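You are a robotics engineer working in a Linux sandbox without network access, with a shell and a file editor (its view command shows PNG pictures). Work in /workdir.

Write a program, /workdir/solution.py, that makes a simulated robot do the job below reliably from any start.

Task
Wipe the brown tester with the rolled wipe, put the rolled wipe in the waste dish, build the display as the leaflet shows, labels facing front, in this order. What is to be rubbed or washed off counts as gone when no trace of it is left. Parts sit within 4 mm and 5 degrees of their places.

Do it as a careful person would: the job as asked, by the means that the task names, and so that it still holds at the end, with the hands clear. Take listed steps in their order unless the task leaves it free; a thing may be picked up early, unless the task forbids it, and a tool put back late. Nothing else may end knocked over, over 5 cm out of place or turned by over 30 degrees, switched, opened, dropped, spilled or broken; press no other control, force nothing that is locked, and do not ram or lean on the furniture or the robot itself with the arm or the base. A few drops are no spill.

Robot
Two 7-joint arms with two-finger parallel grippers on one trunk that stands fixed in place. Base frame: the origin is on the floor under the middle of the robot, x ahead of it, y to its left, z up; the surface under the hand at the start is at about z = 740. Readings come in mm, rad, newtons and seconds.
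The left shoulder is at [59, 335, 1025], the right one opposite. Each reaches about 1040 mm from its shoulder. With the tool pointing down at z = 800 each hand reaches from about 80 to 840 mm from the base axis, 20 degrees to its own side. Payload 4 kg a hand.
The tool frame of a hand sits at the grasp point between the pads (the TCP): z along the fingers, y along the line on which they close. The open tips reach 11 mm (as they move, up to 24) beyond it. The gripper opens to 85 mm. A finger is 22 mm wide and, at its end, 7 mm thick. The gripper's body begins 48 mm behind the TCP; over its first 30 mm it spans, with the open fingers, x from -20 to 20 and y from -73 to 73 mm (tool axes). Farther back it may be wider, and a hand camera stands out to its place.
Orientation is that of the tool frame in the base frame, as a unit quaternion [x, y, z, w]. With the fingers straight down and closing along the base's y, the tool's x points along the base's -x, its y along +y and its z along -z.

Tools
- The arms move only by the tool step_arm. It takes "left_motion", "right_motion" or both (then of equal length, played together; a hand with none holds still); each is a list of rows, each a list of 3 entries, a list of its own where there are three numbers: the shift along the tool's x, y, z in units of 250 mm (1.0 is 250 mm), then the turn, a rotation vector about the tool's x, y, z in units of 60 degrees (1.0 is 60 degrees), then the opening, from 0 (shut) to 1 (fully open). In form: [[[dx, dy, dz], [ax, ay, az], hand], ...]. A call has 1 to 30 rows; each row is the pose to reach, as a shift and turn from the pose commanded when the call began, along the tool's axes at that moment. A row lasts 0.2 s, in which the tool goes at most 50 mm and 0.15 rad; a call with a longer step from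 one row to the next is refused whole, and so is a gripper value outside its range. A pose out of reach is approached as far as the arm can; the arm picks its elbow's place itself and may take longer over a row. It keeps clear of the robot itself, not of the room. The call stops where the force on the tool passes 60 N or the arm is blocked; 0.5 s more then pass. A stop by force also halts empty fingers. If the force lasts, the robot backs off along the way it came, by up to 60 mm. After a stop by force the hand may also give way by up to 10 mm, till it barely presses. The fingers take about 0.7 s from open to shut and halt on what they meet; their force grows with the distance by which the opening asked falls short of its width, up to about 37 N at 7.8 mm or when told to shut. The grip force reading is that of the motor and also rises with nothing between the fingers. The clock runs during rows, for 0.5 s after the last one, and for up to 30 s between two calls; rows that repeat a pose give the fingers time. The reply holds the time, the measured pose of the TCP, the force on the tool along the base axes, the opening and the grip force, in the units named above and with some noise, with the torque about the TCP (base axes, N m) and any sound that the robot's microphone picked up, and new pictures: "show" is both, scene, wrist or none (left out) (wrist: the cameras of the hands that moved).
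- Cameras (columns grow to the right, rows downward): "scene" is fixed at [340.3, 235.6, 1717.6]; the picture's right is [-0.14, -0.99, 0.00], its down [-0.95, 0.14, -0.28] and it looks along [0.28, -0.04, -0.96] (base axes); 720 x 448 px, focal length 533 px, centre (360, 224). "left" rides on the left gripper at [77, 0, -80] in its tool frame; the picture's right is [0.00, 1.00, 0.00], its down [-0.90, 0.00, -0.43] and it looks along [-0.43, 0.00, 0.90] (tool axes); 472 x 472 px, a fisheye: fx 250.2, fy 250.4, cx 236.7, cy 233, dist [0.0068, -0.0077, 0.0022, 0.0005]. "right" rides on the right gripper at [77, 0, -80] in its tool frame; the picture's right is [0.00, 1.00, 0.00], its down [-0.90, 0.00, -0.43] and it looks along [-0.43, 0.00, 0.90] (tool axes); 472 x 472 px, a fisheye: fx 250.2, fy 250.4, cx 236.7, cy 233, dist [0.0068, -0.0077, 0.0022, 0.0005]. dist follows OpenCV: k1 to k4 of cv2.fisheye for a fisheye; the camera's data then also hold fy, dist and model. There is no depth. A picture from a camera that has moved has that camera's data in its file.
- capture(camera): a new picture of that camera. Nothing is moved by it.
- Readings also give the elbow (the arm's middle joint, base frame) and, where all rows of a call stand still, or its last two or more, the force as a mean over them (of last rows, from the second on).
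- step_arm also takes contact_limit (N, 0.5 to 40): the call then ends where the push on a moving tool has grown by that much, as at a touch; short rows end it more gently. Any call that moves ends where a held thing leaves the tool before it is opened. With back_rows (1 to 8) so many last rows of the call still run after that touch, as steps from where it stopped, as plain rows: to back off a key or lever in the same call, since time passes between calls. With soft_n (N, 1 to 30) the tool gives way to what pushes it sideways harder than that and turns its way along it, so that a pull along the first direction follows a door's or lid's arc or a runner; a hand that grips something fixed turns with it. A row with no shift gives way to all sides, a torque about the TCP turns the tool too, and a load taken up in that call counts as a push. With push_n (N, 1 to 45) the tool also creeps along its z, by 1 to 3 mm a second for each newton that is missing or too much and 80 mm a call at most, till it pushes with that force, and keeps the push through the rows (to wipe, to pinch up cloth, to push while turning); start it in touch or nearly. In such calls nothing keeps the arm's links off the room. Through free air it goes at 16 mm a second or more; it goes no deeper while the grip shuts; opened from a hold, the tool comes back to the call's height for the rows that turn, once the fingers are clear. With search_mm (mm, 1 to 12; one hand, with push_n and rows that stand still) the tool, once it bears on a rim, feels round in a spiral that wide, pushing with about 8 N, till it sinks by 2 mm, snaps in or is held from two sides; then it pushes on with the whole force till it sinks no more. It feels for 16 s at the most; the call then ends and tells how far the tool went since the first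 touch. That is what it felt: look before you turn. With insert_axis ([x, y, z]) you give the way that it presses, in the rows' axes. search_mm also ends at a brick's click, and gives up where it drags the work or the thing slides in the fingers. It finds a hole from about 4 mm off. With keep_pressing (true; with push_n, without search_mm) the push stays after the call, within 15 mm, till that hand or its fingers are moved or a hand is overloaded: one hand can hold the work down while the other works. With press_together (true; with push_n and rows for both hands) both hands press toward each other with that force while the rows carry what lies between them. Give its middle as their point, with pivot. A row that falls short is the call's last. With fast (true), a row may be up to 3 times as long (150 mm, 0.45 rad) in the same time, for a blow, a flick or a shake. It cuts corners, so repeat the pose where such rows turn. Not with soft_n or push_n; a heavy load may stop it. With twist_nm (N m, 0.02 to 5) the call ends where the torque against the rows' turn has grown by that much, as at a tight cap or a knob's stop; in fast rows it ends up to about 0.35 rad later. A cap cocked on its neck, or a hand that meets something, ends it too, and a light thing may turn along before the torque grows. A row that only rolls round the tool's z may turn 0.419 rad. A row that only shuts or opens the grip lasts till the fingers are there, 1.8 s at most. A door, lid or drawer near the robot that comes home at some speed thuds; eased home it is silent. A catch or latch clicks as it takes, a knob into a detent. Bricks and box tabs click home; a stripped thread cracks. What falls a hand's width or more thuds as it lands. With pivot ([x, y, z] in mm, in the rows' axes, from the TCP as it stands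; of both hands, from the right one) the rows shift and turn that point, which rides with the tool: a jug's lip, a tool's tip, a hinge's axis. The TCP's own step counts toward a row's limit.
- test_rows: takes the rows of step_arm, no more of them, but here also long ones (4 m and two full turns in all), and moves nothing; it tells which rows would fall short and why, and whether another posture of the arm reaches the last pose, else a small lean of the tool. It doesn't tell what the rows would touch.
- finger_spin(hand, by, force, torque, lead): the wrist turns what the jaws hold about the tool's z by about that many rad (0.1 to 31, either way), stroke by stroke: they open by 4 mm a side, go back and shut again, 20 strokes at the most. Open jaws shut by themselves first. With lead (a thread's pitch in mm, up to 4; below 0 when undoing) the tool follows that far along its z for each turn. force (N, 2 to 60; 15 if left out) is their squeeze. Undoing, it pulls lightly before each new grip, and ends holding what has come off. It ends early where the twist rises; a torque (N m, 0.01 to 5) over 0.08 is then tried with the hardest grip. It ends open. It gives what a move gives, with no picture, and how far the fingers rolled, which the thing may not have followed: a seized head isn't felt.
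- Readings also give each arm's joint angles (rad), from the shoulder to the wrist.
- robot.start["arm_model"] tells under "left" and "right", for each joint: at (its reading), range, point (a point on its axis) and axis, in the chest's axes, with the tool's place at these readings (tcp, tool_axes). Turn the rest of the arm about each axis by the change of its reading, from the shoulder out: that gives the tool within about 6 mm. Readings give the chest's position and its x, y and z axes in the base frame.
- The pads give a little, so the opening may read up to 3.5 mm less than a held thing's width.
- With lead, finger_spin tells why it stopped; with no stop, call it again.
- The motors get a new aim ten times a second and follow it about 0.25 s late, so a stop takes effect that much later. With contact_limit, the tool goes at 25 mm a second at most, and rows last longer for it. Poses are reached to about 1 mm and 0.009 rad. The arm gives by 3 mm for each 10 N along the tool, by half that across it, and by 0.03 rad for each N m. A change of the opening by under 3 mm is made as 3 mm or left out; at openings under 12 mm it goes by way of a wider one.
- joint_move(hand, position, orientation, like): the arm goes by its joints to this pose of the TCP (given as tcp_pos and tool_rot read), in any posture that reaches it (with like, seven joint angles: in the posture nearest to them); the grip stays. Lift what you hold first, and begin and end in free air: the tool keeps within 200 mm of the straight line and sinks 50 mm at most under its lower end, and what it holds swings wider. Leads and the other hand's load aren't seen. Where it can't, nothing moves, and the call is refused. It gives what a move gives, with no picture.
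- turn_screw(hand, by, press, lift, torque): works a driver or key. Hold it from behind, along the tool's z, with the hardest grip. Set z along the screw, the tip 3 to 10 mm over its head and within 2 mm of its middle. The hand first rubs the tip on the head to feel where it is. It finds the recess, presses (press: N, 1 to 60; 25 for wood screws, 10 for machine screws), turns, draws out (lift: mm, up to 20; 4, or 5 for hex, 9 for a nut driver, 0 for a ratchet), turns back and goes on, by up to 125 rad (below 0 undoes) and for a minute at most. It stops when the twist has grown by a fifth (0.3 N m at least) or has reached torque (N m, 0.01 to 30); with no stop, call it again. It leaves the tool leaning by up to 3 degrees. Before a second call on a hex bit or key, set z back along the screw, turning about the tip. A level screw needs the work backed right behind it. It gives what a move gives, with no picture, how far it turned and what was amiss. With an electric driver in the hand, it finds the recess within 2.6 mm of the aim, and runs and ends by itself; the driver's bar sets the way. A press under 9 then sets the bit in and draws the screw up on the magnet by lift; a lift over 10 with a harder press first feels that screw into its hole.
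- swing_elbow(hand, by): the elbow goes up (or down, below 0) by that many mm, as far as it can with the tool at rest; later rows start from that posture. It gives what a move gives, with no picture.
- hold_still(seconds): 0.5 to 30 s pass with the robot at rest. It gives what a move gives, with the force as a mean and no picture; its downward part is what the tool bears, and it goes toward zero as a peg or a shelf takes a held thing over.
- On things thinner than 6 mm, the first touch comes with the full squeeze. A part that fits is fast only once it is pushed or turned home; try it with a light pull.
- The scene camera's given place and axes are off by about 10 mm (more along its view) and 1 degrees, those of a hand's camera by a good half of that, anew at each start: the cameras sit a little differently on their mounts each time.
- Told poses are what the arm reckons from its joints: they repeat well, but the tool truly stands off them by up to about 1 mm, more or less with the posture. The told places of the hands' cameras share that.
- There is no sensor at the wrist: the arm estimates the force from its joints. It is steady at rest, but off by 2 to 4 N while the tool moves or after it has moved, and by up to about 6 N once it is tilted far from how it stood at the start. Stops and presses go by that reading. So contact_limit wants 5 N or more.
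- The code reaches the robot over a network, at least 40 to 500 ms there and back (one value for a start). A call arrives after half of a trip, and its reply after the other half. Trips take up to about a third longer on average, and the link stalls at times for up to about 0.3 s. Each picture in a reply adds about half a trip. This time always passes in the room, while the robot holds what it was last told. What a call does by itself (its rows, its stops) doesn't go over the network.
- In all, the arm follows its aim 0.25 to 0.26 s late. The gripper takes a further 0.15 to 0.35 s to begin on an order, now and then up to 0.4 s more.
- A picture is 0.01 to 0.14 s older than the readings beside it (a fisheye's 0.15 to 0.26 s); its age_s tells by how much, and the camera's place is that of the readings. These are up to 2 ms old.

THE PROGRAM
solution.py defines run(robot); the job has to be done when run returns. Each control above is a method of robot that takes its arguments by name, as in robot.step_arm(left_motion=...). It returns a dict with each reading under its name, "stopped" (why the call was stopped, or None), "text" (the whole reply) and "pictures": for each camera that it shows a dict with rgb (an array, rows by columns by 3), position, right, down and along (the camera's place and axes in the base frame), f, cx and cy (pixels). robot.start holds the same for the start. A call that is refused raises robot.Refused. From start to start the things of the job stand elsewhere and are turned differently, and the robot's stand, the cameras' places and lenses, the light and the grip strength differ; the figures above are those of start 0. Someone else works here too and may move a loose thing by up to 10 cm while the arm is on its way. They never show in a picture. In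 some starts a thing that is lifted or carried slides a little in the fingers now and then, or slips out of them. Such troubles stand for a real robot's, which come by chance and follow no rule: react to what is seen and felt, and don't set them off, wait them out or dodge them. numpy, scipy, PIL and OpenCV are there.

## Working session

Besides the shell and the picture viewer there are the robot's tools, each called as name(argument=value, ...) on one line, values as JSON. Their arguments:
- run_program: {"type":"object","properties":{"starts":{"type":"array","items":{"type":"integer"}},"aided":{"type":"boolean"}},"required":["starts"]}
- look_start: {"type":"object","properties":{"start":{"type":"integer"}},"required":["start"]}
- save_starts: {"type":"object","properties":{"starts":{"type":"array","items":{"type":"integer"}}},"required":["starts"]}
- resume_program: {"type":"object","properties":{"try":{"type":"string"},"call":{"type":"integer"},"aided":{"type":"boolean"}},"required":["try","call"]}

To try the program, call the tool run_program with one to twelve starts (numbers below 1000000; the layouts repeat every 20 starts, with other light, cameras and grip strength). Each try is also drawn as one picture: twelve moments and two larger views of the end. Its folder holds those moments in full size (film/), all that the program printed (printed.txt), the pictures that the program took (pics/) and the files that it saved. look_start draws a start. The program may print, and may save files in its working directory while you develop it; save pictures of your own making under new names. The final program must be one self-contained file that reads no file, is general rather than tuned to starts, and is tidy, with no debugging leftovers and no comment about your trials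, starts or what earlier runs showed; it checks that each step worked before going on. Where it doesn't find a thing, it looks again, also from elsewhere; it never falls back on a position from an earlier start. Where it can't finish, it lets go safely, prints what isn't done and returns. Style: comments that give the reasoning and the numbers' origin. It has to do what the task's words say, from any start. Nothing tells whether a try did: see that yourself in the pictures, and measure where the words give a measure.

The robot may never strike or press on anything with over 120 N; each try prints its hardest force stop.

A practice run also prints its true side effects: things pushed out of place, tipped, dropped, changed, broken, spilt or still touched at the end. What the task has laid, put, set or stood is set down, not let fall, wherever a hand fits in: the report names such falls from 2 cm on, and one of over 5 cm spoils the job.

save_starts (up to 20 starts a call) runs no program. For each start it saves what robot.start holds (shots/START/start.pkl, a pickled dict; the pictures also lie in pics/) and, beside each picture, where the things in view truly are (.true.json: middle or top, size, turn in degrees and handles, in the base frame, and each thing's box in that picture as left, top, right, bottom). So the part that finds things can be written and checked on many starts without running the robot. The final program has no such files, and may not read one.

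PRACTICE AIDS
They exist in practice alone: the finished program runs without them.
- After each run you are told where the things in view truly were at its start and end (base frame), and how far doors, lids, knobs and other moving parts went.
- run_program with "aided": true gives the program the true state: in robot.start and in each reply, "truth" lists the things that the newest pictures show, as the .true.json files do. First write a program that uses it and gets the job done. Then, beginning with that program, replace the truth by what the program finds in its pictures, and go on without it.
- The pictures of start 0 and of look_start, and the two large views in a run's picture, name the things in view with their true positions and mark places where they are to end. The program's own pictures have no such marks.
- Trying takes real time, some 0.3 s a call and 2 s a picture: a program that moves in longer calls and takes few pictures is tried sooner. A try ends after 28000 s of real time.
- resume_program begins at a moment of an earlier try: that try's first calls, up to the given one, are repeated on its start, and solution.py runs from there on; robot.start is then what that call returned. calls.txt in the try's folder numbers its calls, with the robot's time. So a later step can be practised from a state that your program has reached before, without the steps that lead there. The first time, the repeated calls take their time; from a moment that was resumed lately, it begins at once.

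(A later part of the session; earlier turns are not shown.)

```bash
cd /workdir; cat src/f_job.py
```

```text
# ---------------------------------------------------------------------------
# Grips.
# ---------------------------------------------------------------------------

PINCH = np.array([0, 0, 12.0])  # the middle of the pads, in tool axes
FINGERTIP = np.array([-11, 0, 24.0])  # the corner of the shut fingers that faces away from the camera


def tool_axes(yaw, tilt):
    """Fingers down, then tilted about the line on which they close."""
    return turn(Z, yaw) @ DOWN @ turn(Y, tilt)


class Grip:
    """The tool's pose in a thing's axes, the width gripped and the opening to come in with.

    The hand comes from the thing's top or, `end_on`, along its own fingers.
    `wobble` is how far the thing can tip toward a finger, and `rock` how far
    the shutting fingers rock it about its lower edge. `hold` is its pose in them.
    """

    def __init__(self, point, R, width, play, cost=0, on_tool=PINCH, end_on=False, wobble=0.3, rock=0):
        self.hold, self.width, self.opening = Pose(point - R @ on_tool, R).inverse(), width, width + play
        self.pose = Pose(R=turn(X, rock)) * self.hold.inverse()
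        self.cost, self.back, self.wobble = cost, -R[:, 2] if end_on else Z, wobble
        self.boxes = hand_boxes(self.opening) + WRIST_BOXES

    def backed(self, distance):
        return self.pose + distance * self.back


def grips_for(shape):
    """Plates are taken by their faces, testers from above, and the wipe by a pinch of its top."""
    tilts = (0, 12, -12, 24, -24, 36, -36)
    if shape is WIPE:
        return [Grip(np.array([x, 0, 7]), tool_axes(yaw, tilt), 3, 35, (tilt / 35) ** 2, FINGERTIP)
                for x, yaw in ((-10, 0), (10, 180)) for tilt in (30, 42, 54)]
    if isinstance(shape, Plate):
        spots = {CHEEK: [(28, 92)], HEADER: [(x, 86) for x in (0, 25, -25, 50, -50)],
                 RAIL: [(x, 31) for x in (0, 25, -25)]}[shape]
        rocks = (0, 7) if shape is HEADER else (0,)  # leaning away in its holder, it may be just out of reach
        return [Grip(np.array([x, 0, z]), tool_axes(yaw, tilt), shape.thickness, 9.5 + 4 * rock,
                     (x / 60) ** 2 + (tilt / 35) ** 2 + rock / 2, rock=rock)
                for x, z in spots for yaw in (0, 180) for tilt in tilts for rock in rocks]
    z = {TALL: 131, SHORT: 95}[shape]  # where the sides are parallel
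    grips = [Grip(z * Z, tool_axes(yaw, tilt), shape.width(z, yaw), play, cost + (tilt / 35) ** 2)
             for yaw, play, cost in ((0, 18, 0.3), (90, 16, 0), (180, 18, 0.3), (270, 16, 0)) for tilt in tilts]
    # Aslant across its middle, a lying tester can be stood up by one hand.
    return grips + [Grip(68 * Z, tool_axes(yaw, tilt), shape.width(72, yaw), 20, (tilt / 35) ** 2, end_on=True)
                    for yaw in (90, 270) for tilt in (45, -45, 58, -58)]


def loose_grips(shape):
    """Grips from all sides, for a thing that has fallen or is passed from hand to hand."""
    if isinstance(shape, Oval):
        return [Grip(z * Z, tool_axes(yaw, side * tilt), shape.width(z, yaw), play, end_on=True,
                     cost=((z - 55) / 50) ** 2 + 2 * np.sin(np.radians(2 * yaw)) ** 2 + 20 / play)
                for z in (25, 45, 70, shape.height - 15) for yaw in np.arange(0, 360, 22.5)
                for side in (1, -1) for tilt in (50, 70, 90, 110, 130) for play in (20, 8)]
    grips, middle = [], shape.face.mean(0)
    for point, tilt in itertools.product(shape.face[::5], range(0, 360, 30)):
        pair = [Grip(point, tool_axes(yaw, sign * tilt), shape.thickness, 14, np.linalg.norm(point - middle) / 60,
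                     end_on=True) for yaw, sign in ((0, 1), (180, -1))]
        if clearance([pair[0].pose], [(Pose(), pair[0].boxes)], [(Pose(), shape.boxes)])[0] > 5:
            grips += pair
    # Lying flat, a plate is taken from edge to edge where it is narrow, with the fingertips as deep as it is thick.
    width, places = {CHEEK: (45, (-40,)), RAIL: (32, (0, 35, -35, 70, -70)), HEADER: (0, ())}[shape]
    for x, side, yaw, tilt, spare in itertools.product(places, (90, -90), (0, 180), (0, 20, -20), (0.3, 1.5)):
        grips.append(Grip(np.array([x, 0, width / 2]), turn(X, side) @ tool_axes(yaw, tilt), width, 12,
                          abs(x) / 70 + abs(tilt) / 20 + spare, end_on=True, wobble=2,
                          on_tool=np.array([0, 0, finger_length(width) + 11 * np.tan(np.radians(abs(tilt)))
                                            + spare - shape.thickness / 2])))
    return grips


def fit_beside(grips, others):
    """What it costs to take a thing by each grip with other hands on it. Hands meet best at a right angle."""
    hands = [(other.pose, other.boxes) for other in others]
    costs = np.zeros(len(grips))
    for k, grip in enumerate(grips):
        angles = np.degrees([np.arccos(np.clip(grip.pose.R[:, 2] @ other.pose.R[:, 2], -1, 1)) for other in others])
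        gap = clearance([grip.pose, grip.backed(30), grip.backed(60)], [(Pose(), grip.boxes)], hands, 20).min()
        costs[k] = (((angles - 90) / 40) ** 2).sum() + 3 * (1 - gap / 20) ** 2 if gap > 5 else np.inf
    return costs


# ---------------------------------------------------------------------------
# Picking and placing.
# ---------------------------------------------------------------------------

EDGE_ON = (0.3, 2, 0.3, 2, 0.1, 2)  # seen from the hand above it, a plate shows only how it stands sideways


class Builder(Finder):
    """Carries things from where they are to where they belong."""

    def __init__(self, robot):
        super().__init__(robot)
        self.doubts = []  # what was done but didn't pass its check
        self.failed = []  # tool poses at which a pick went wrong

    def insist(self, step, *arguments):
        """Runs a step, and again after whatever went wrong in it has been looked into."""
        trouble = None
        for _ in range(8):
            try:
                if trouble:
                    self.recover(trouble)
                return step(*arguments)
            except (Trouble, self.robot.Refused) as new_trouble:
                trouble = new_trouble
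        raise Trouble(str(trouble))

    def recover(self, trouble):
        """Gets the hands out of contact, and finds what has gone missing."""
        if isinstance(trouble, Dropped):
            thing = trouble.thing
            thing.pose, thing.views = standing(*thing.pose.p[:2], TRAY, thing.pose.yaw), []
        for arm in self.arms:
            gaps = self.gaps(arm, [arm.aim, arm.aim + 40 * Z])
            emptied = not arm.load and arm.gap < 5
            if emptied or gaps[0] < min(gaps[1], 12):
                self.lift(arm, 40)
            if emptied:  # only now, or the opening fingers would push what lies under them
                self.set_opening(arm, 30)
        if isinstance(trouble, NoWay):
            self.unwind(trouble.arm)
        if isinstance(trouble, NoGrip) and trouble.thing.has_fallen:
            self.make_room(trouble.thing)
        if isinstance(trouble, Moved) and not self.holder(trouble.thing):
            self.find_again(trouble.thing)

    def make_room(self, thing):
        """Takes away a tester that stands close to a fallen thing, or else drags that thing into the open."""
        def gap(tester, pose):
            return clearance([pose], [(Pose(), tester.shape.boxes)], [(thing.pose, thing.shape.boxes)], 80)[0]

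        for tester in map(self.things.get, POCKETS):
            stops = [stop for stop in self.stops(tester) if gap(tester, stop.pose) > 70]
            if gap(tester, tester.pose) < 45 and stops and not tester.has_fallen and not self.is_seated(tester):
                return self.carry(tester, stops)
        self.drag(thing)

    def way_out(self, thing):
        """Shifts along a free way that makes a fallen thing easier to grip; short, as the tray may be pushed along."""
        grips, options = loose_grips(thing.shape), []
        for bearing, distance in itertools.product(range(0, 360, 30), (30, 50)):
            shifts = np.linspace(0, distance, 6)[:, None] * turn(Z, bearing)[:, 0]
            poses = [thing.pose + shift for shift in shifts]
            gaps = clearance(poses, [(Pose(), thing.shape.boxes)], self.solids(skip=[thing]))
            x = poses[-1].at(thing.shape.boxes[0].mean(0))[0]
            if gaps.min() > min(gaps[0], 4) - 4 and x > STRIP_X - 15:
                cost = min(self.grip_costs(arm, thing, Seat(poses[-1]), grips).min() for arm in self.arms)
                options.append((min(cost, 20) + distance / 50 - gaps[-1] / 10 + abs(x - 620) / 100, shifts))
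        if not options:
            raise Trouble(f"the {thing.name} is hemmed in")
        return min(options, key=lambda option: option[0])[1]

    def drag(self, thing):
        """Slides a fallen thing with the shut fingertips pressed on its middle."""
        shifts, middle, options = self.way_out(thing), thing.pose.at(thing.shape.boxes[0].mean(0)), []
        for arm, camera_turn, lean in itertools.product(self.arms, range(0, 360, 30), (0, 15, 30)):
            R = arm.leaning(middle, camera_turn, lean)
            tool = Pose(middle - finger_length(0) * R[:, 2], R)
            rows = [tool + shift + rise * Z for shift in shifts for rise in (12, 70)]
            gap = clearance(rows, [(Pose(), hand_boxes(0) + WRIST_BOXES)], self.solids(skip=[thing]), 20).min()
            if gap > 3 and not arm.load and np.isfinite(arm.strain(rows)).all():
                options.append((arm.strain(rows).max() + lean / 30 + 3 * (1 - gap / 20) ** 2, arm, tool))
        if not options:
            raise Trouble(f"no hand gets at the {thing.name}")
        _, arm, tool = min(options, key=lambda option: option[0])
        self.park(self.other(arm))
        arm.opening = 0
        self.travel(arm, tool + 70 * Z)
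        if self.move(arm, tool + -5 * Z, 8, contact_limit=7):
            self.move(arm, arm.aim + shifts[-1] + -1.5 * Z, 6)
            thing.pose += shifts[-1]
        self.lift(arm, 60)

    def grip_costs(self, arm, thing, seat, grips):
        """How awkward each grip is with the thing at that seat; infinite where it won't do."""
        tools = [seat.pose * grip.pose for grip in grips]
        costs = np.maximum(arm.strain(tools), arm.strain([tool + seat.hover for tool in tools]))
        costs += [grip.cost / 2 if tool.R[2, 2] < -0.4 else np.inf for grip, tool in zip(grips, tools)]
        solids = [(Pose(), self.room), *self.solids(skip=[thing, arm.load, self.other(arm).load])]
        for k in np.isfinite(costs).nonzero()[0]:
            gap = clearance([tools[k], seat.pose * grips[k].backed(25)], [(Pose(), grips[k].boxes)], solids, 14).min()
            costs[k] += 3 * (1 - gap / 14) ** 2 if gap > 1.5 else np.inf
        return costs

    def pick_costs(self, arm, thing, grips):
        """The same where the thing now is, with a surcharge on grips like those that have failed."""
        costs = self.grip_costs(arm, thing, Seat(thing.pose), grips)
        for tool in self.failed:
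            offsets = np.array([tool.offset(thing.pose * grip.pose) for grip in grips]) / np.repeat((15, 0.3), 3)
            costs += 2 * np.exp(-(offsets ** 2).sum(1))
        return costs

    def stops(self, thing):
        """Free places to set a part down: a plate's holder; the strip before the base and the testers' first places."""
        if isinstance(thing.shape, Plate):
            return [Seat(thing.home, (13,), (0, 0, 45))]
        middle = self.things["base"].pose.p[1]
        points = [(STRIP_X, middle + shift, TABLE) for shift in (0, 70, -70)]
        points += [self.things[name].home.p for name in POCKETS]
        poses = [standing(*point, yaw) for point in points for yaw in range(0, 360, 30)]
        gaps = clearance(poses, [(Pose(), thing.shape.boxes)], self.solids(skip=[thing]))
        return [Seat(pose) for pose, gap in zip(poses, gaps) if gap > 10]

    def plan(self, thing, seats):
        """The arm, the grip and the seat for the next carry of a thing toward one of some seats.

        Where no grip serves at both ends, a tester is first stood elsewhere to be gripped
        anew. Failing that, the thing is taken any way, to be handed over; then there is no seat.
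        """
        grips, arms = grips_for(thing.shape), [arm for arm in self.arms if not arm.load]

        def costs_at(seat):
            return np.array([self.grip_costs(arm, thing, seat, grips) for arm in arms])

        here, there = np.array([self.pick_costs(arm, thing, grips) for arm in arms]), list(map(costs_at, seats))
        options = [((here + costs).min() + np.linalg.norm(seat.pose.p - thing.pose.p) / 500, here + costs, grips, seat)
                   for costs, seat in zip(there, seats)]
        if min(option[0] for option in options) > 4 and np.isfinite(here).any():
            for stop in self.stops(thing):
                between = costs_at(stop)
                cost = (here + between).min() + (between + np.min(there, 0)).min() + 3
                options.append((cost, here + between, grips, stop))
        if min(option[0] for option in options) > (7 if thing.has_fallen else 12) and len(arms) == 2:
            loose = loose_grips(thing.shape)
            costs = np.array([self.pick_costs(arm, thing, loose) for arm in arms])
            options.append((costs.min() + 6, costs, loose, None))
        cost, costs, grips, seat = min(options, key=lambda option: option[0])
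        if np.isinf(cost):
            raise NoGrip(thing)
        arm, grip = np.unravel_index(costs.argmin(), costs.shape)
        return arms[arm], grips[grip], seat

    def sighted(self, arm, thing):
        """Whether the arm's own camera finds the thing before its fingers."""
        slotted = isinstance(thing.shape, Plate) and thing.spread is SLOTTED
        if slotted:
            thing.views = []  # it may rock in its holder
        return self.refit(thing, [self.snap(arm)], EDGE_ON if slotted else None)

    def grasp(self, arm, thing, grip):
        """Looks from 60 mm off and again before the fingers shut, in case the thing was moved."""
        arm.opening, start = grip.opening, arm.within_reach(thing.pose * grip.backed(60))
        self.travel(arm, start)
        if (self.sighted(arm, thing) and not self.move(arm, thing.pose * grip.pose, 20, contact_limit=12)
                and self.sighted(arm, thing)):
            self.settle(arm, thing.pose * grip.pose)
            self.set_opening(arm, 0)
            if max(grip.width - 4.5, grip.width / 2) < arm.gap < grip.width + 3:  # the pads give by up to 3.5 mm
                arm.load, arm.hold, arm.grip = thing, grip.hold, grip
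                return
            self.set_opening(arm, grip.opening)
        self.move(arm, start, 15)
        raise Moved(thing)

    def pick(self, arm, thing, grip, rise):
        self.park(self.other(arm))
        self.failed.append(thing.pose * grip.pose)
        self.grasp(arm, thing, grip)
        self.failed.pop()
        way = Z if thing.has_fallen else thing.pose.R[:, 2]  # a plate leans in its holder
        self.move(arm, arm.within_reach(arm.aim + rise * way), rise / 3.5)

    def release(self, arm, opening=None):
        way, arm.load = arm.load.pose.R @ arm.grip.back, None
        self.set_opening(arm, opening or arm.grip.opening)
        self.lift(arm, 60, way)

    def meeting(self, giver, grip):
        """Where to hold a load for the other hand's grip, and its cost: the hands form a V over the table."""
        taker, held = self.other(giver), giver.hold.inverse()
        a, b = held.R[:, 2], grip.pose.R[:, 2]
        down, across = unit(a + b), unit(b - a) * giver.side
        level = np.array([np.cross(down, across), across, -down])
        turns = [turn(Z, yaw) @ turn(Y, pitch) @ turn(X, roll) @ level for yaw, pitch, roll in
                 itertools.product(range(-40, 41, 20), (0, -25, -50), (0, 20, -20))]
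        points = itertools.product((520, 580), (-60, 60, 180), (920, 980, 1040))
        poses = [Pose(point - R @ (held.p + grip.pose.p) / 2, R) for point in points for R in turns]
        costs = np.array([(pose.p[2] - TABLE) / 300 for pose in poses])
        for arm, tool in ((giver, held), (taker, grip.pose), (taker, grip.backed(60))):
            costs += arm.strain([pose * tool for pose in poses])
        body = [(Pose(), giver.load.shape.boxes), (held, giver.grip.boxes), (grip.backed(30), grip.boxes)]
        gaps = clearance(poses, body, [(Pose(), self.room), *self.solids(skip=[giver.load])], 50)
        costs += np.where(gaps > 25, 1 - gaps / 50, np.inf)
        return costs.min(), poses[costs.argmin()]

    def hand_over(self, giver, seats):
        """Passes a load to the other hand: to a grip that serves, or else to one that leaves room for such a grip."""
        thing, taker = giver.load, self.other(giver)
        grips = grips_for(thing.shape)
        serving = {arm: np.min([self.grip_costs(arm, thing, seat, grips) for seat in seats], 0) for arm in self.arms}
        costs = serving[taker] + fit_beside(grips, [giver.grip])
        if np.isinf(costs.min()):
            grips, last = loose_grips(thing.shape), grips[serving[giver].argmin()]
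            costs = fit_beside(grips, [giver.grip, last]) + [grip.cost + 9 * (grip.wobble > 1) for grip in grips]
        choices = [(*self.meeting(giver, grips[k]), k) for k in np.argsort(costs)[:12]]
        cost, pose, k = min(choices, key=lambda choice: choice[0] + costs[choice[2]])
        if taker.load or np.isinf(cost + costs[k]):
            raise Trouble(f"the {thing.name} can't be handed over")
        self.park(taker)
        self.travel(giver, pose * giver.hold.inverse())
        thing.spread = LYING
        self.measure_hold(giver)
        self.grasp(taker, thing, grips[k])
        self.release(giver)
        self.park(giver)

    def anchored(self, view):
        """The view, shifted by the mm or so that it takes to agree with the base's known place."""
        base = self.things["base"]
        fit = Fit(BASE, base.pose, [view], (2, 2, 1, 0.2, 0.2, 0.2), self.solids(skip=[base]))
        if fit.count > 80 and fit.support > 0.32:
            view.told = base.pose * fit.pose.inverse() * view.told
        elif fit.count > 200 and fit.support < base.least_support:
            raise Moved(base)
        return view

    def side_view(self, arm, thing):
        """A plate is seen by its face, a tester from the front; both from a little to the arm's own side."""
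        if isinstance(thing.shape, Oval):
            points = thing.shape.skin[::6, ::12].reshape(-1, 3)
            return self.look(arm, thing, thing.pose.at(points), 180 - 45 * arm.side, 30, 270)
        normal = thing.pose.R[:, 1] * -np.sign(thing.pose.R[:, 1] @ (1, -arm.side, 0))
        swing, elevation = (20, 35) if thing.shape is CHEEK else (-20, 22)
        points = thing.shape.edges[0]
        return self.look(arm, thing, thing.pose.at(points), azimuth(normal) + swing * arm.side, elevation, 260)

    def two_views(self, arm, thing):
        """Pictures of a thing that is in or under a hand: one of each hand, if the other one gets there."""
        views, thing.views = [], []
        with contextlib.suppress(NoWay):
            views.append(self.side_view(self.other(arm), thing))
        return [self.anchored(view) for view in [*views, self.snap(arm)]]

    def gauge(self, arm, views):
        """The load's pose as the pictures show it. Between the pads it can swing, and slide by their length."""
        thing, wobble, closing = arm.load, arm.grip.wobble, np.abs(arm.hold.R[1])  # the fingers' line, in its axes
        # A plate lies flat against the pads, so its yaw is the tool's; a tester can roll between them.
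        turning = wobble, wobble, 2.5 if isinstance(thing.shape, Oval) else 0.04
        spread = *(4 - 3.3 * closing), *(turning + 4 * closing)
        solids, pinch, line, fits = self.solids(skip=[thing]), arm.pose.at(PINCH), arm.pose.R[:, 1], []
        downhill = line[2] * line - Z
        for slide, swing in itertools.product(range(-7, 29, 7), range(-12, 13, 6)):
            guess = (thing.pose + slide * downhill).turned(turn(line, swing), pinch)
            fit = Fit(thing.shape, guess, views, spread, solids, pivot=guess.local(pinch))
            fits.append((fit.support - 0.004 * (abs(slide) + abs(swing)), fit))  # in doubt it has stayed put
        _, fit = max(fits, key=lambda entry: entry[0])
        if fit.support < thing.least_support or fit.count < 20:
            thing.least_support *= 0.8
            raise Trouble(f"the {thing.name} is not seen well in the fingers")
        return fit.pose

    def measure_hold(self, arm):
        views = self.two_views(arm, arm.load)
        arm.load.pose, arm.load.views = self.gauge(arm, views), views
        arm.hold = arm.pose.inverse() * arm.load.pose

    def place(self, arm, seat):
        """Measures how the load sits in the fingers and lowers it into its seat by touch."""
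        thing = arm.load

        def tool(*shift):
            return seat.pose * Pose(shift) * arm.hold.inverse()

        for x, y in ((0, 0), (0, 0), (1, 0.5), (-1, -0.5), (-1, 0.5), (1, -0.5), (2, 0), (-2, 0), (0, 1.5), (0, -1.5)):
            self.travel(arm, arm.within_reach(tool(0, 0, 0) + seat.hover))
            self.measure_hold(arm)
            for rim, below in zip(seat.rims, (*seat.rims[1:], -12)):
                self.settle(arm, tool(x, y, rim + 4), 10)
                if self.move(arm, tool(x, y, below + 4), 8, contact_limit=8):
                    break
            if thing.shape in (HEADER, RAIL):
                self.measure_hold(arm)  # caught at one end, it swings in the fingers without being felt
            if thing.pose.p[2] < seat.pose.p[2] + 3.5 and thing.pose.tilt < 4:
                thing.spread = SLOTTED if isinstance(thing.shape, Plate) else STANDING
                return self.release(arm)
            self.lift(arm, seat.pose.p[2] + seat.rims[0] + 12 - thing.pose.p[2])
        raise Trouble(f"the {thing.name} won't go in")

    def seat_for(self, arm, seats):
        """The best seat for a load as it is held, or else a stop, or else none."""
        for choices in (seats, self.stops(arm.load)):
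            costs = [self.grip_costs(arm, arm.load, seat, [arm.grip])[0] for seat in choices]
            if np.isfinite(costs).any():
                return choices[np.argmin(costs)]

    def carry(self, thing, seats):
        """Brings a thing to one of some seats. It is looked at once it stands."""
        for other in [arm.load for arm in self.arms if arm.load not in (None, thing) and arm.load.shape is not WIPE]:
            self.carry(other, self.stops(other))
        for _ in range(6):
            arm = self.holder(thing)
            if arm:
                seat = self.seat_for(arm, seats)
            else:
                arm, grip, seat = self.plan(thing, seats)
                self.pick(arm, thing, grip, 45 if thing.shape not in TINTS or thing.has_fallen else 18)
            if not seat:
                self.hand_over(arm, seats + self.stops(thing))
                continue
            self.place(arm, seat)
            lean = 0.2 if thing.shape is RAIL else 3  # too low for its lean to show; the notches keep it upright
            if not self.refit(thing, self.two_views(arm, thing), (3, 3, 3, lean, 3, 3) if seat.rims[0] else STANDING):
                raise Moved(thing)
            if seat in seats:
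                return
        raise Trouble(f"the {thing.name} doesn't get to its place")

    def is_seated(self, thing, mm=4, degrees=5):
        goal, middle = self.things["base"].pose * SEATS[thing.name].pose, np.mean(thing.shape.boxes, (0, 1))
        return (np.linalg.norm(thing.pose.at(middle) - goal.at(middle)) < mm
                and np.degrees(np.linalg.norm(goal.offset(thing.pose)[3:])) < degrees)

    def leaning_cheeks(self):
        """A jolted cheek stays leaning in its slot, by 5 degrees, and the header's notch then misses it."""
        cheeks = [thing for thing in self.things.values() if thing.shape is CHEEK]
        points = np.concatenate([cheek.pose.at(CHEEK.edges[0]) for cheek in cheeks])
        with contextlib.suppress(NoWay):
            view = self.look(self.left if self.right.load else self.right, None, points, 180, 40, 300)
            for cheek in cheeks:
                upright, solids = standing(*cheek.pose.p, cheek.pose.yaw), self.solids(skip=[cheek])
                fits = [Fit(CHEEK, upright * Pose(R=turn(X, lean)), [view], (1, 1, 0.3, 1, 0.1, 0.3), solids)
                        for lean in (0, 5, -5)]
                cheek.pose = max(fits, key=lambda fit: fit.support).pose
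        return [cheek for cheek in cheeks if cheek.pose.tilt > 2.5]

    def install(self, name):
        """Brings a part to its place in the display, and sets it again if it doesn't sit well."""
        thing, base = self.things[name], self.things["base"]
        for earlier in map(self.things.get, list(SEATS)[:list(SEATS).index(name)]):
            if self.holder(earlier) or not self.is_seated(earlier, 10, 10):  # upset by a part that fell
                self.install(earlier.name)
        for cheek in self.leaning_cheeks() if thing.shape is HEADER else ():
            self.install(cheek.name)
        # The pictures tell a place to about 1 mm and 1.5 degrees, so at first less is allowed than the task does.
        for limits in ((3.4, 3.2), (4, 4), (4, 5)):
            if name in MARKS and not thing.facing and (thing.has_fallen or self.holder(thing)):
                self.carry(thing, self.stops(thing))
            if name in MARKS and not self.holder(thing):
                self.settle_label(thing)
            self.carry(thing, [SEATS[name].on(base.pose)])
            base.least_support = 0  # from now on the parts hide and shade too much of it to tell that it has moved
            if self.is_seated(thing, *limits):
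                return
        self.doubts.append(f"the {name} may not sit in its place")

    def review(self):
        """A last look at the whole display, from both sides."""
        parts, views = [self.things[name] for name in SEATS], []
        points = np.array([part.pose.at(np.mean(part.shape.boxes, (0, 1))) for part in parts])
        for arm in self.arms:
            self.park(self.other(arm))
            views += [self.anchored(self.look(arm, None, points, 180 - swing * arm.side, elevation, 300))
                      for swing, elevation in ((50, 35), (15, 50))]
        for part in parts:
            part.views = []
            if not self.refit(part, views, STANDING) or not self.is_seated(part):
                self.doubts.append(f"the {part.name} may not sit in its place")

    def let_go(self):
        """Sets down whatever is held and takes the hands away."""
        for arm in self.arms:
            with contextlib.suppress(Trouble, self.robot.Refused):
                if arm.load and arm.load.shape is not WIPE:
                    self.carry(arm.load, self.stops(arm.load))
            with contextlib.suppress(Trouble, self.robot.Refused):
                if arm.load:
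                    self.move(arm, arm.aim + (TABLE - arm.load.pose.p[2]) * Z, contact_limit=8)
                    self.release(arm)
        for arm in self.arms:
            with contextlib.suppress(Trouble, self.robot.Refused):
                self.park(arm)
```

```bash
cd /workdir; cat src/h_run.py; cat src/e_finder.py; ./lg.sh 039_start108 170 | tail -60
```

```text
def run(robot):
    job = Wiper(robot)
    steps = [("find the things", job.survey), ("wipe the brown tester's lid", job.wipe_lid),
             ("wipe the brown tester's sides", job.wipe_sides), ("put the wipe in the waste dish", job.discard_wipe),
             ("set the brown tester aside", job.put_aside),
             *((f"set the {name} in the display", job.install, name) for name in SEATS),
             ("check the display", job.review)]
    for done, (_, *step) in enumerate(steps):
        try:
            job.insist(*step)
        except Trouble as trouble:
            print(f"Stopped: {trouble}. Not done: {'; '.join(words for words, *_ in steps[done:])}.")
            break
    job.let_go()
    for doubt in job.doubts:
        print(f"Not confirmed: {doubt}.")


# ---------------------------------------------------------------------------
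# Finding the things and keeping track of them.
# ---------------------------------------------------------------------------

FOUND = 0.42  # over several pictures a shape has a support of 0.5 and more on its thing, 0.2 to 0.4 elsewhere
STANDING, SLOTTED, LYING = (3, 3, 0.3, 0.1, 0.1, 6), (3, 3, 0.3, 3, 0.1, 3), (4, 5, 4, 4, 5, 6)  # spreads, see Fit
# A tester's colour as the log ratio of body to cap, which no light, camera or dust changes by more than 0.3.
TINTS = {TALL: {"pink": (-0.28, -0.95, -0.76), "teal": (-1.21, -0.53, -0.54), "orange": (-0.07, -0.5, -1.07)},
         SHORT: {"brown": (-0.72, -1, -1.32), "grey": (0.27, 0.22, 0.11)}}
PAPER_LABELS = {"orange": 89, "brown": 78}  # the heights of their upper edges; the other labels are printed on
# Where the holders and the dish are on the parts' board, as seen from the header.
BOARD = {"first cheek": (CHEEK, -45, -49.5), "second cheek": (CHEEK, 45, -97), "rail": (RAIL, 0, -144.5),
         "dish": (DISH, 30, -198.5)}
# Each label has a patch that differs between front and back (a barcode, a fruit, beans): colour
# channel, heights, angles, heights of a plain band, and the log ratio above which it is the back.
MARKS = {"pink": (1, (74, 78, 82), (-21, -17, 17, 21), (91, 94), 0.45),
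         "teal": (0, (79, 81, 83), (-21, -17, 17, 21), (91, 94), 0.45),
         "orange": (2, (55, 58, 61), (-6, 0, 6), (44, 46), -0.35),
         "grey": (1, (66, 68, 70), (-19, -15, 15, 19), (78, 82), 0.33),
         "brown": (2, (38, 40, 42), (-18, 0, 18), (52, 55), -0.16)}


class Finder(Mover):
    """Looks with the hand cameras: the right one serves the tray, the left one the parts' board."""

    def __init__(self, robot):
        super().__init__(robot)
        self.mounts = {arm.name: Pose() for arm in self.arms}

    def snap(self, arm):
        """A picture is up to 0.26 s old, so it is taken after a row at rest."""
        picture = self.call("step_arm", show="wrist", **arm.motion([np.zeros(6)]))["pictures"][arm.name]
        view = View(arm.name, picture, [(arm.pose, hand_boxes(arm.gap)), *self.other(arm).solids()], self.mounts)
        view.told += arm.bias
        return view

    def look(self, arm, thing, points, bearing, elevation, distance):
        """A picture of some points of a thing, from as near to the given side as the arm gets."""
        middle, solids = points.mean(0), self.solids(arm, [thing, arm.load])
        # The picture is free from 30 degrees before the tool's z (10 with a load) to 25 behind it.
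        centre, width = ((8, 0), (8, 25)) if arm.load else ((-8, 0), (18, 25))
        poses, costs = [], []
        for swing, rise in itertools.product((0, 20, -20, 45, -45), (0, 12, 25)):
            back = turn(Z, bearing + swing) @ turn(Y, -elevation - rise) @ X
            eye = middle + distance * back
            loss = (swing / 40) ** 2 + (rise / 20) ** 2 + 4 * (1 - in_sight(eye, points, solids).mean())
            for share, yaw in itertools.product((0, 0.4, 0.7, 1), range(0, 360, 30)):
                R = turn(unit(np.cross(Z, back)), (90 - elevation - rise) * share) @ turn(Z, yaw) @ DOWN
                pose = arm.within_reach(Pose(eye - R @ CAMERA_AT, R))
                ray = pose.local(middle) - CAMERA_AT
                off = (np.degrees(np.arctan2(ray[:2], ray[2])) - centre) / width
                poses.append(pose)
                costs.append(loss + off @ off + np.linalg.norm(arm.aim.offset(pose)[3:]) / 4)
        costs = np.array(costs) + 5 * arm.strain(poses)
        free = (k for k in np.argsort(costs) if costs[k] < 9 and self.gaps(arm, [poses[k]])[0] > 25)
        for k in itertools.islice(free, 8):
            with contextlib.suppress(NoWay):
                self.travel(arm, poses[k])
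                return self.snap(arm)
        raise NoWay(arm, middle)

    def look_around(self, arm, thing, point):
        """Up to three pictures of the surroundings of a point."""
        views = []
        for swing, elevation in ((-65, 55), (0, 65), (65, 55)):
            with contextlib.suppress(NoWay):
                views.append(self.look(arm, thing, point[None], azimuth(-arm.outward(point)) + swing, elevation, 290))
        return views or self.sweep(arm)

    def sweep(self, arm):
        """Six pictures of the arm's own half of the table, from over 100 mm above everything."""
        views, middle = [], 135 + 295 * arm.side
        self.park(self.other(arm))
        for x, y, camera_turn, lean in ((520, 190, 90, 0), (570, 20, 80, 5), (540, -160, 90, 10),
                                        (600, -30, 0, 5), (560, -100, -80, 10), (450, 40, -90, 20)):
            point = np.array([x, middle + y * arm.side, 1000.0])
            self.travel(arm, arm.within_reach(Pose(point, arm.leaning(point, camera_turn * arm.side, lean))))
            views.append(self.snap(arm))
        return views

    def calibrated_sweep(self, arm, base=None):
        """A sweep, and pictures of the base with the hand turned three ways to calibrate the camera."""
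        for _ in range(3):
            views = self.sweep(arm)
            if base is None:
                base = search(BASE, views, (640, 100, TABLE), (150, 300), np.arange(-178, 0, 4), 1, cell=3)[0][0]
            for camera_turn in (-100, 0, 100):
                R = arm.leaning(base.p, camera_turn * arm.side, 20)
                self.travel(arm, arm.within_reach(Pose(base.p - R @ (CAMERA_AT + (-55, 0, 295)), R)))
                views.append(self.snap(arm))
            mount, base, sightings = calibrate(views, base)
            if sightings >= 3:
                self.mounts[arm.name] = mount
                return views, base
            base = None
        raise Trouble("the display's base was not found")

    def confirmed(self, shape, views, guesses, skip=(), least=FOUND):
        """Those guesses that fit the pictures and are not inside a known thing, best first."""
        solids, (low, high) = [(Pose(), ROOM[1:]), *self.solids(skip=skip)], shape.boxes[0]
        core = [(Pose((low + high) / 2 * FLAT + (high[2] - 10) * Z), [box(1, 1, 1)])]
        fits = []
        for guess in guesses:
            spread = LYING if guess.tilt > 1 else SLOTTED if isinstance(shape, Plate) else STANDING
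            fits.append((Fit(shape, guess, views, spread, solids), spread))
        chosen = []
        for fit, spread in sorted(fits, key=lambda entry: -entry[0].support):
            if fit.support > least and fit.count > 40 and clearance([fit.pose], core, solids)[0] > 4:
                chosen.append(Thing(None, shape, fit.pose, spread, views))
                solids.append((fit.pose, shape.boxes))
        return chosen

    def guesses(self, shape, views, centre, reach, keep, skip=()):
        radius = np.linalg.norm(shape.level_edges()[0][:, :2], axis=1).max()
        yaws = np.arange(-180, 180 if shape is CHEEK else 0, np.clip(250 / radius, 2, 15))
        return [pose for pose, _ in search(shape, views, centre, reach, yaws, keep, self.solids(skip=skip))]

    def seek(self, shape, views, centre, reach, keep):
        return self.confirmed(shape, views, self.guesses(shape, views, centre, reach, keep))

    def ring_colour(self, tester, depths, skip=()):
        """A tester's mean colour at some depths under its top."""
        heights, solids = tester.shape.height - np.array(depths), self.solids(skip=skip)
        colours, weights = zip(*(skin_colour(tester.shape, tester.pose, view, heights, range(0, 360, 20), solids)
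                                 for view in tester.views))
        return np.average(colours, 0, np.add(weights, 1e-9)) + 1

    def is_called(self, candidate, name, skip=()):
        """Upright testers of one shape are told apart by their colour."""
        if candidate.shape not in TINTS:
            return True
        seen = np.log(self.ring_colour(candidate, (40, 34), skip) / self.ring_colour(candidate, (4, 2), skip))
        misses = {key: np.linalg.norm(seen - tint) for key, tint in TINTS[candidate.shape].items()}
        return misses[name] == min(misses.values()) < 0.9

    def enter(self, name, candidates):
        thing = next((each for each in candidates if not each.name and self.is_called(each, name)), None)
        if not thing:
            raise Trouble(f"the {name} was not found")
        if thing.shape in TINTS:
            cap = self.ring_colour(thing, (4, 2))
            thing.colours = cap * np.exp(TINTS[thing.shape][name]), cap
        elif isinstance(thing.shape, Plate):
            points, solids = thing.pose.at(thing.shape.face), self.solids()
            seen = [view.colours(view.project(points))[view.sees(points, solids)] for view in thing.views]
            thing.colours = np.median(np.concatenate(seen), 0) + 1
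        thing.name, self.things[name] = name, thing

    def find_tray_things(self, views):
        centre, reach = (650, self.things["base"].pose.p[1] - 290, TRAY), (190, 260)
        for shape, names in TINTS.items():
            candidates = self.seek(shape, views, centre, reach, 8)
            for name in names:
                self.enter(name, candidates)
        self.enter("wipe", self.seek(WIPE, views, centre, reach, 6))

    def find_board_things(self, views):
        """The parts are packed with their print toward the robot."""
        self.enter("header", self.seek(HEADER, views, (650, self.things["base"].pose.p[1] + 310, TRAY), (190, 260), 3))
        header = self.things["header"].pose
        for name, (shape, x, y) in BOARD.items():
            place = standing(*header.p, header.yaw) * standing(x, y, 0, 0)
            guesses = [place * standing(0, dy, 0, yaw) for dy in (0, 3, -3) for yaw in (0, 180)[:1 + (shape is CHEEK)]]
            self.enter(name, self.confirmed(shape, views, guesses) or self.seek(shape, views, place.p, (110, 110), 25))

    def survey(self):
        """Calibrates both cameras and finds everything."""
        self.things = {}
        self.room = [*ROOM, box((460, 900), 1000, (0, 900))]  # nothing on the table is taller than 160 mm
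        for arm in self.arms:
            with contextlib.suppress(NoWay):
                self.park(arm)
        right_views, right_base = self.calibrated_sweep(self.right)
        left_views, base = self.calibrated_sweep(self.left, right_base)
        # The arms reckon up to 3 mm apart; the left one's frame is made the common one.
        shift = base.p - right_base.p
        self.right.bias += shift
        self.right.aim += shift
        self.right.pose += shift
        for view in right_views:
            view.told += shift
        self.things["base"] = Thing("base", BASE, base, STANDING)
        for arm, views, find in ((self.left, left_views, self.find_board_things),
                                 (self.right, right_views, self.find_tray_things)):
            known = dict(self.things)
            try:
                find(views)
            except Trouble:
                self.things = known
                find(self.sweep(arm) + self.look_around(arm, None, np.array([650, base.p[1] + 300 * arm.side, 800])))
        self.room = ROOM

    def refit(self, thing, views, spread=None):
        """Whether new pictures show the thing about where it is thought to be; its pose is refined."""
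        spread, solids = spread or thing.spread, self.solids(skip=[thing])
        fit = Fit(thing.shape, thing.pose, views, spread, solids)
        if fit.support < thing.least_support or fit.count < 20:
            return False
        if thing.views and np.linalg.norm(fit.pose.p - thing.pose.p) < 4:
            views = thing.views[-9:] + views
            fit = Fit(thing.shape, thing.pose, views, spread, solids, (2, 1.5, 1, 1))
        thing.pose, thing.views = fit.pose, views
        return True

    def nearest_arm(self, thing):
        """The arm to look with: an empty one, if there is one."""
        return min(self.arms, key=lambda arm: (bool(arm.load), -arm.side * (thing.pose.p[1] - 60)))

    def relocate(self, thing, views, reach, skip):
        """Searches the pictures for a thing near its last place: upright, in a seat of the display, or fallen over."""
        (x, y, _), shape, least = thing.pose.p, thing.shape, FOUND
        base = self.things["base"].pose
        guesses = [base * seat.pose for name, seat in SEATS.items() if self.things[name].shape is shape]
        for level in (TRAY, TABLE):
            guesses += self.guesses(shape, views, (x, y, level), (reach, reach), 8, skip)
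        known = [(each.pose, each.shape) for each in self.things.values() if each not in skip]
        if isinstance(shape, Oval):
            guesses += fallen_bottle(shape, thing.colours, PAPER_LABELS.get(thing.name, 0), known, views, (x, y), reach)
        elif isinstance(shape, Plate):
            guesses += fallen_plate(shape, thing.colours, known, views, (x, y), reach + 20)
            guesses += [guess * TWIN for guess in guesses if shape is CHEEK]
            # Turned freely, a plate gets up to 0.57 on the base's edges; so much counts only once all was searched.
            least = 0.68 - reach / 2000
        for found in self.confirmed(shape, views, guesses, skip, least):
            if found.has_fallen or self.is_called(found, thing.name, skip):
                if shape in (HEADER, RAIL):
                    found.pose = self.face_forward(thing, found, skip)
                thing.pose, thing.spread, thing.views, thing.facing = found.pose, found.spread, views, 0
                return True
        return False

    def face_forward(self, sign, found, skip):
        """A sign's outline fits four ways. Its long axis keeps its way in a fall, and its print tells the rest."""
        pose, middle = found.pose, found.pose.at(sign.shape.boxes[0].mean(0))
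        if pose.R[:, 0] @ sign.pose.R[:, 0] < 0:
            pose = pose.turned(turn(pose.R[:, 2], 180))
        lying = 40 < pose.tilt < 140
        if print_evidence(sign.shape, pose, found.views, self.solids(skip=skip)) < 0 if lying else pose.tilt > 90:
            pose = pose.turned(turn(pose.R[:, 0], 180), middle)
        return pose

    def find_again(self, thing):
        """Looks for a thing that is not where it was, first nearby, then farther out.

        In falling it may have upset testers near it, so those are looked at too.
        """
        arm = self.nearest_arm(thing)
        self.park(self.other(arm))
        arm.opening = arm.opening if arm.load else 85
        views = self.look_around(arm, thing, thing.pose.p * FLAT + (TRAY + 50) * Z)
        near = [each for each in map(self.things.get, POCKETS) if each not in (thing, self.left.load, self.right.load)
                and np.linalg.norm(each.pose.p - thing.pose.p) < 200]
        missing = []
        for each in [thing, *near]:
            fit = Fit(each.shape, each.pose, views, each.spread, self.solids(skip=[thing, each]))
            if fit.support < FOUND and (each is thing or fit.count > 60) or each is thing and thing.has_fallen:
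                missing.append(each)
            elif each is thing:
                thing.pose, thing.views = fit.pose, views
                thing.least_support *= 0.8  # a false alarm: in this light its edges are faint
        for reach in (115, 200, 330):
            for each in list(missing):
                if self.relocate(each, views, reach, missing):
                    missing.remove(each)
            if thing not in missing:
                return
            views = views + self.sweep(arm if reach < 200 else self.other(arm))
        raise Trouble(f"the {thing.name} can't be found")

    def read_label(self, thing, views):
        """Adds the pictures' evidence on which side is the front, and turns the pose to match."""
        channel, heights, angles, plain, limit = MARKS[thing.name]
        for view, side in itertools.product(views, (1, -1)):
            (mark, a), (band, b) = (skin_colour(thing.shape, thing.pose, view, rows, np.add(angles, -90 * side),
                                                self.solids(skip=[thing])) for rows in (heights, plain))
            if min(a, b) > 0.2:
                thing.facing += side * min(a, b) * np.clip((limit - np.log(mark[channel] / band[channel])) / 0.2, -1, 1)
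        if thing.facing < 0:
            thing.pose, thing.facing = thing.pose.turned(turn(Z, 180)), -thing.facing

    def settle_label(self, thing):
        """Looks at the tester's wide sides until it is clear which one bears the label."""
        arm = self.nearest_arm(thing)
        for elevation in (35, 50, 25):
            for side in sorted((1, -1), key=lambda side: -side * thing.pose.R[0, 1]):
                if thing.facing > 0.6:
                    return
                _, heights, angles, plain, _ = MARKS[thing.name]
                patch = thing.shape.surface(np.array([*heights, *plain])[:, None], np.add(angles, -90 * side))
                with contextlib.suppress(NoWay):
                    self.park(self.other(arm))
                    view = self.look(arm, thing, thing.pose.at(patch.reshape(-1, 3)),
                                     azimuth(-side * thing.pose.R[:, 1]), elevation, 200)
                    if not self.refit(thing, [view]):
                        raise Moved(thing)
                    self.read_label(thing, [view])
#3 survey/park joint_move L0 [ 449.8 520.3 1010.4] o85.3 F[ 0.8 -0.6 0.3] q[-1.1 0.5 -1. 1.5 0.5 1.3 -1.5] 
#6 survey/park joint_move R0 [ 449.6 -520.3 1009.6] o85.3 F[-2. -0.1 -1.4] q[-1.1 0.5 -1. 1.5 0.5 1.3 -1.5] 
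#43 PUT_ASIDE done
#43 PLAN first cheek left tilt 12 width 6 -> (624.1 -88.3 749.3 y-0.0 t0.0)
#51 DROPPED first cheek carry/place/travel/play [array([672.7, 300.8, 974.9]), array([ 449.7, -520.8, 1009.9])]
#51 EXC in install Dropped the first cheek is not where it was
#59 RELOCATE first cheek 115 True (667.1 336.3 748.5 y-60.9 t31.7)
#59 FIND_AGAIN first cheek(667.1 336.3 748.5 y-60.9 t31.7)
#59 RECOVER done
#59 EXC in plan NoGrip the first cheek can't be gripped
#59 EXC in install NoGrip the first cheek can't be gripped
#63 DRAG done
#69 RELOCATE first cheek 115 True (667.3 336.5 748.4 y-60.6 t32.1)
#69 FIND_AGAIN first cheek(667.3 336.5 748.4 y-60.6 t32.1)
#69 RECOVER done
#69 EXC in plan NoGrip the first cheek can't be gripped
#69 EXC in install NoGrip the first cheek can't be gripped
#73 DRAG done
#79 RELOCATE first cheek 115 True (667.3 336.4 748.2 y-60.5 t32.1)
#79 FIND_AGAIN first cheek(667.3 336.4 748.2 y-60.5 t32.1)
#79 RECOVER done
#79 EXC in plan NoGrip the first cheek can't be gripped
#79 EXC in install NoGrip the first cheek can't be gripped
#83 DRAG done
#89 RELOCATE first cheek 115 True (667.3 336.0 748.3 y-60.5 t32.2)
#89 FIND_AGAIN first cheek(667.3 336.0 748.3 y-60.5 t32.2)
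#89 RECOVER done
#89 EXC in plan NoGrip the first cheek can't be gripped
#89 EXC in install NoGrip the first cheek can't be gripped
#93 DRAG done
#99 RELOCATE first cheek 115 True (667.5 336.0 748.4 y-60.4 t32.2)
#99 FIND_AGAIN first cheek(667.5 336.0 748.4 y-60.4 t32.2)
#99 RECOVER done
#99 EXC in plan NoGrip the first cheek can't be gripped
#99 EXC in install NoGrip the first cheek can't be gripped
#103 DRAG done
#109 RELOCATE first cheek 115 True (667.2 336.1 748.7 y-60.4 t32.1)
#109 FIND_AGAIN first cheek(667.2 336.1 748.7 y-60.4 t32.1)
#109 RECOVER done
#109 EXC in plan NoGrip the first cheek can't be gripped
#109 EXC in install NoGrip the first cheek can't be gripped
#113 DRAG done
#119 RELOCATE first cheek 115 True (667.5 335.6 748.0 y-60.5 t32.1)
#119 FIND_AGAIN first cheek(667.5 335.6 748.0 y-60.5 t32.1)
#119 RECOVER done
#119 EXC in plan NoGrip the first cheek can't be gripped
#119 EXC in install NoGrip the first cheek can't be gripped
#121 let_go/park joint_move L0 [ 449.7 519.9 1010.5] o85.3 F[-1.5 0.9 -0.5] q[-1.1 0.5 -1. 1.5 0.5 1.3 -1.5] 
#121 END
```

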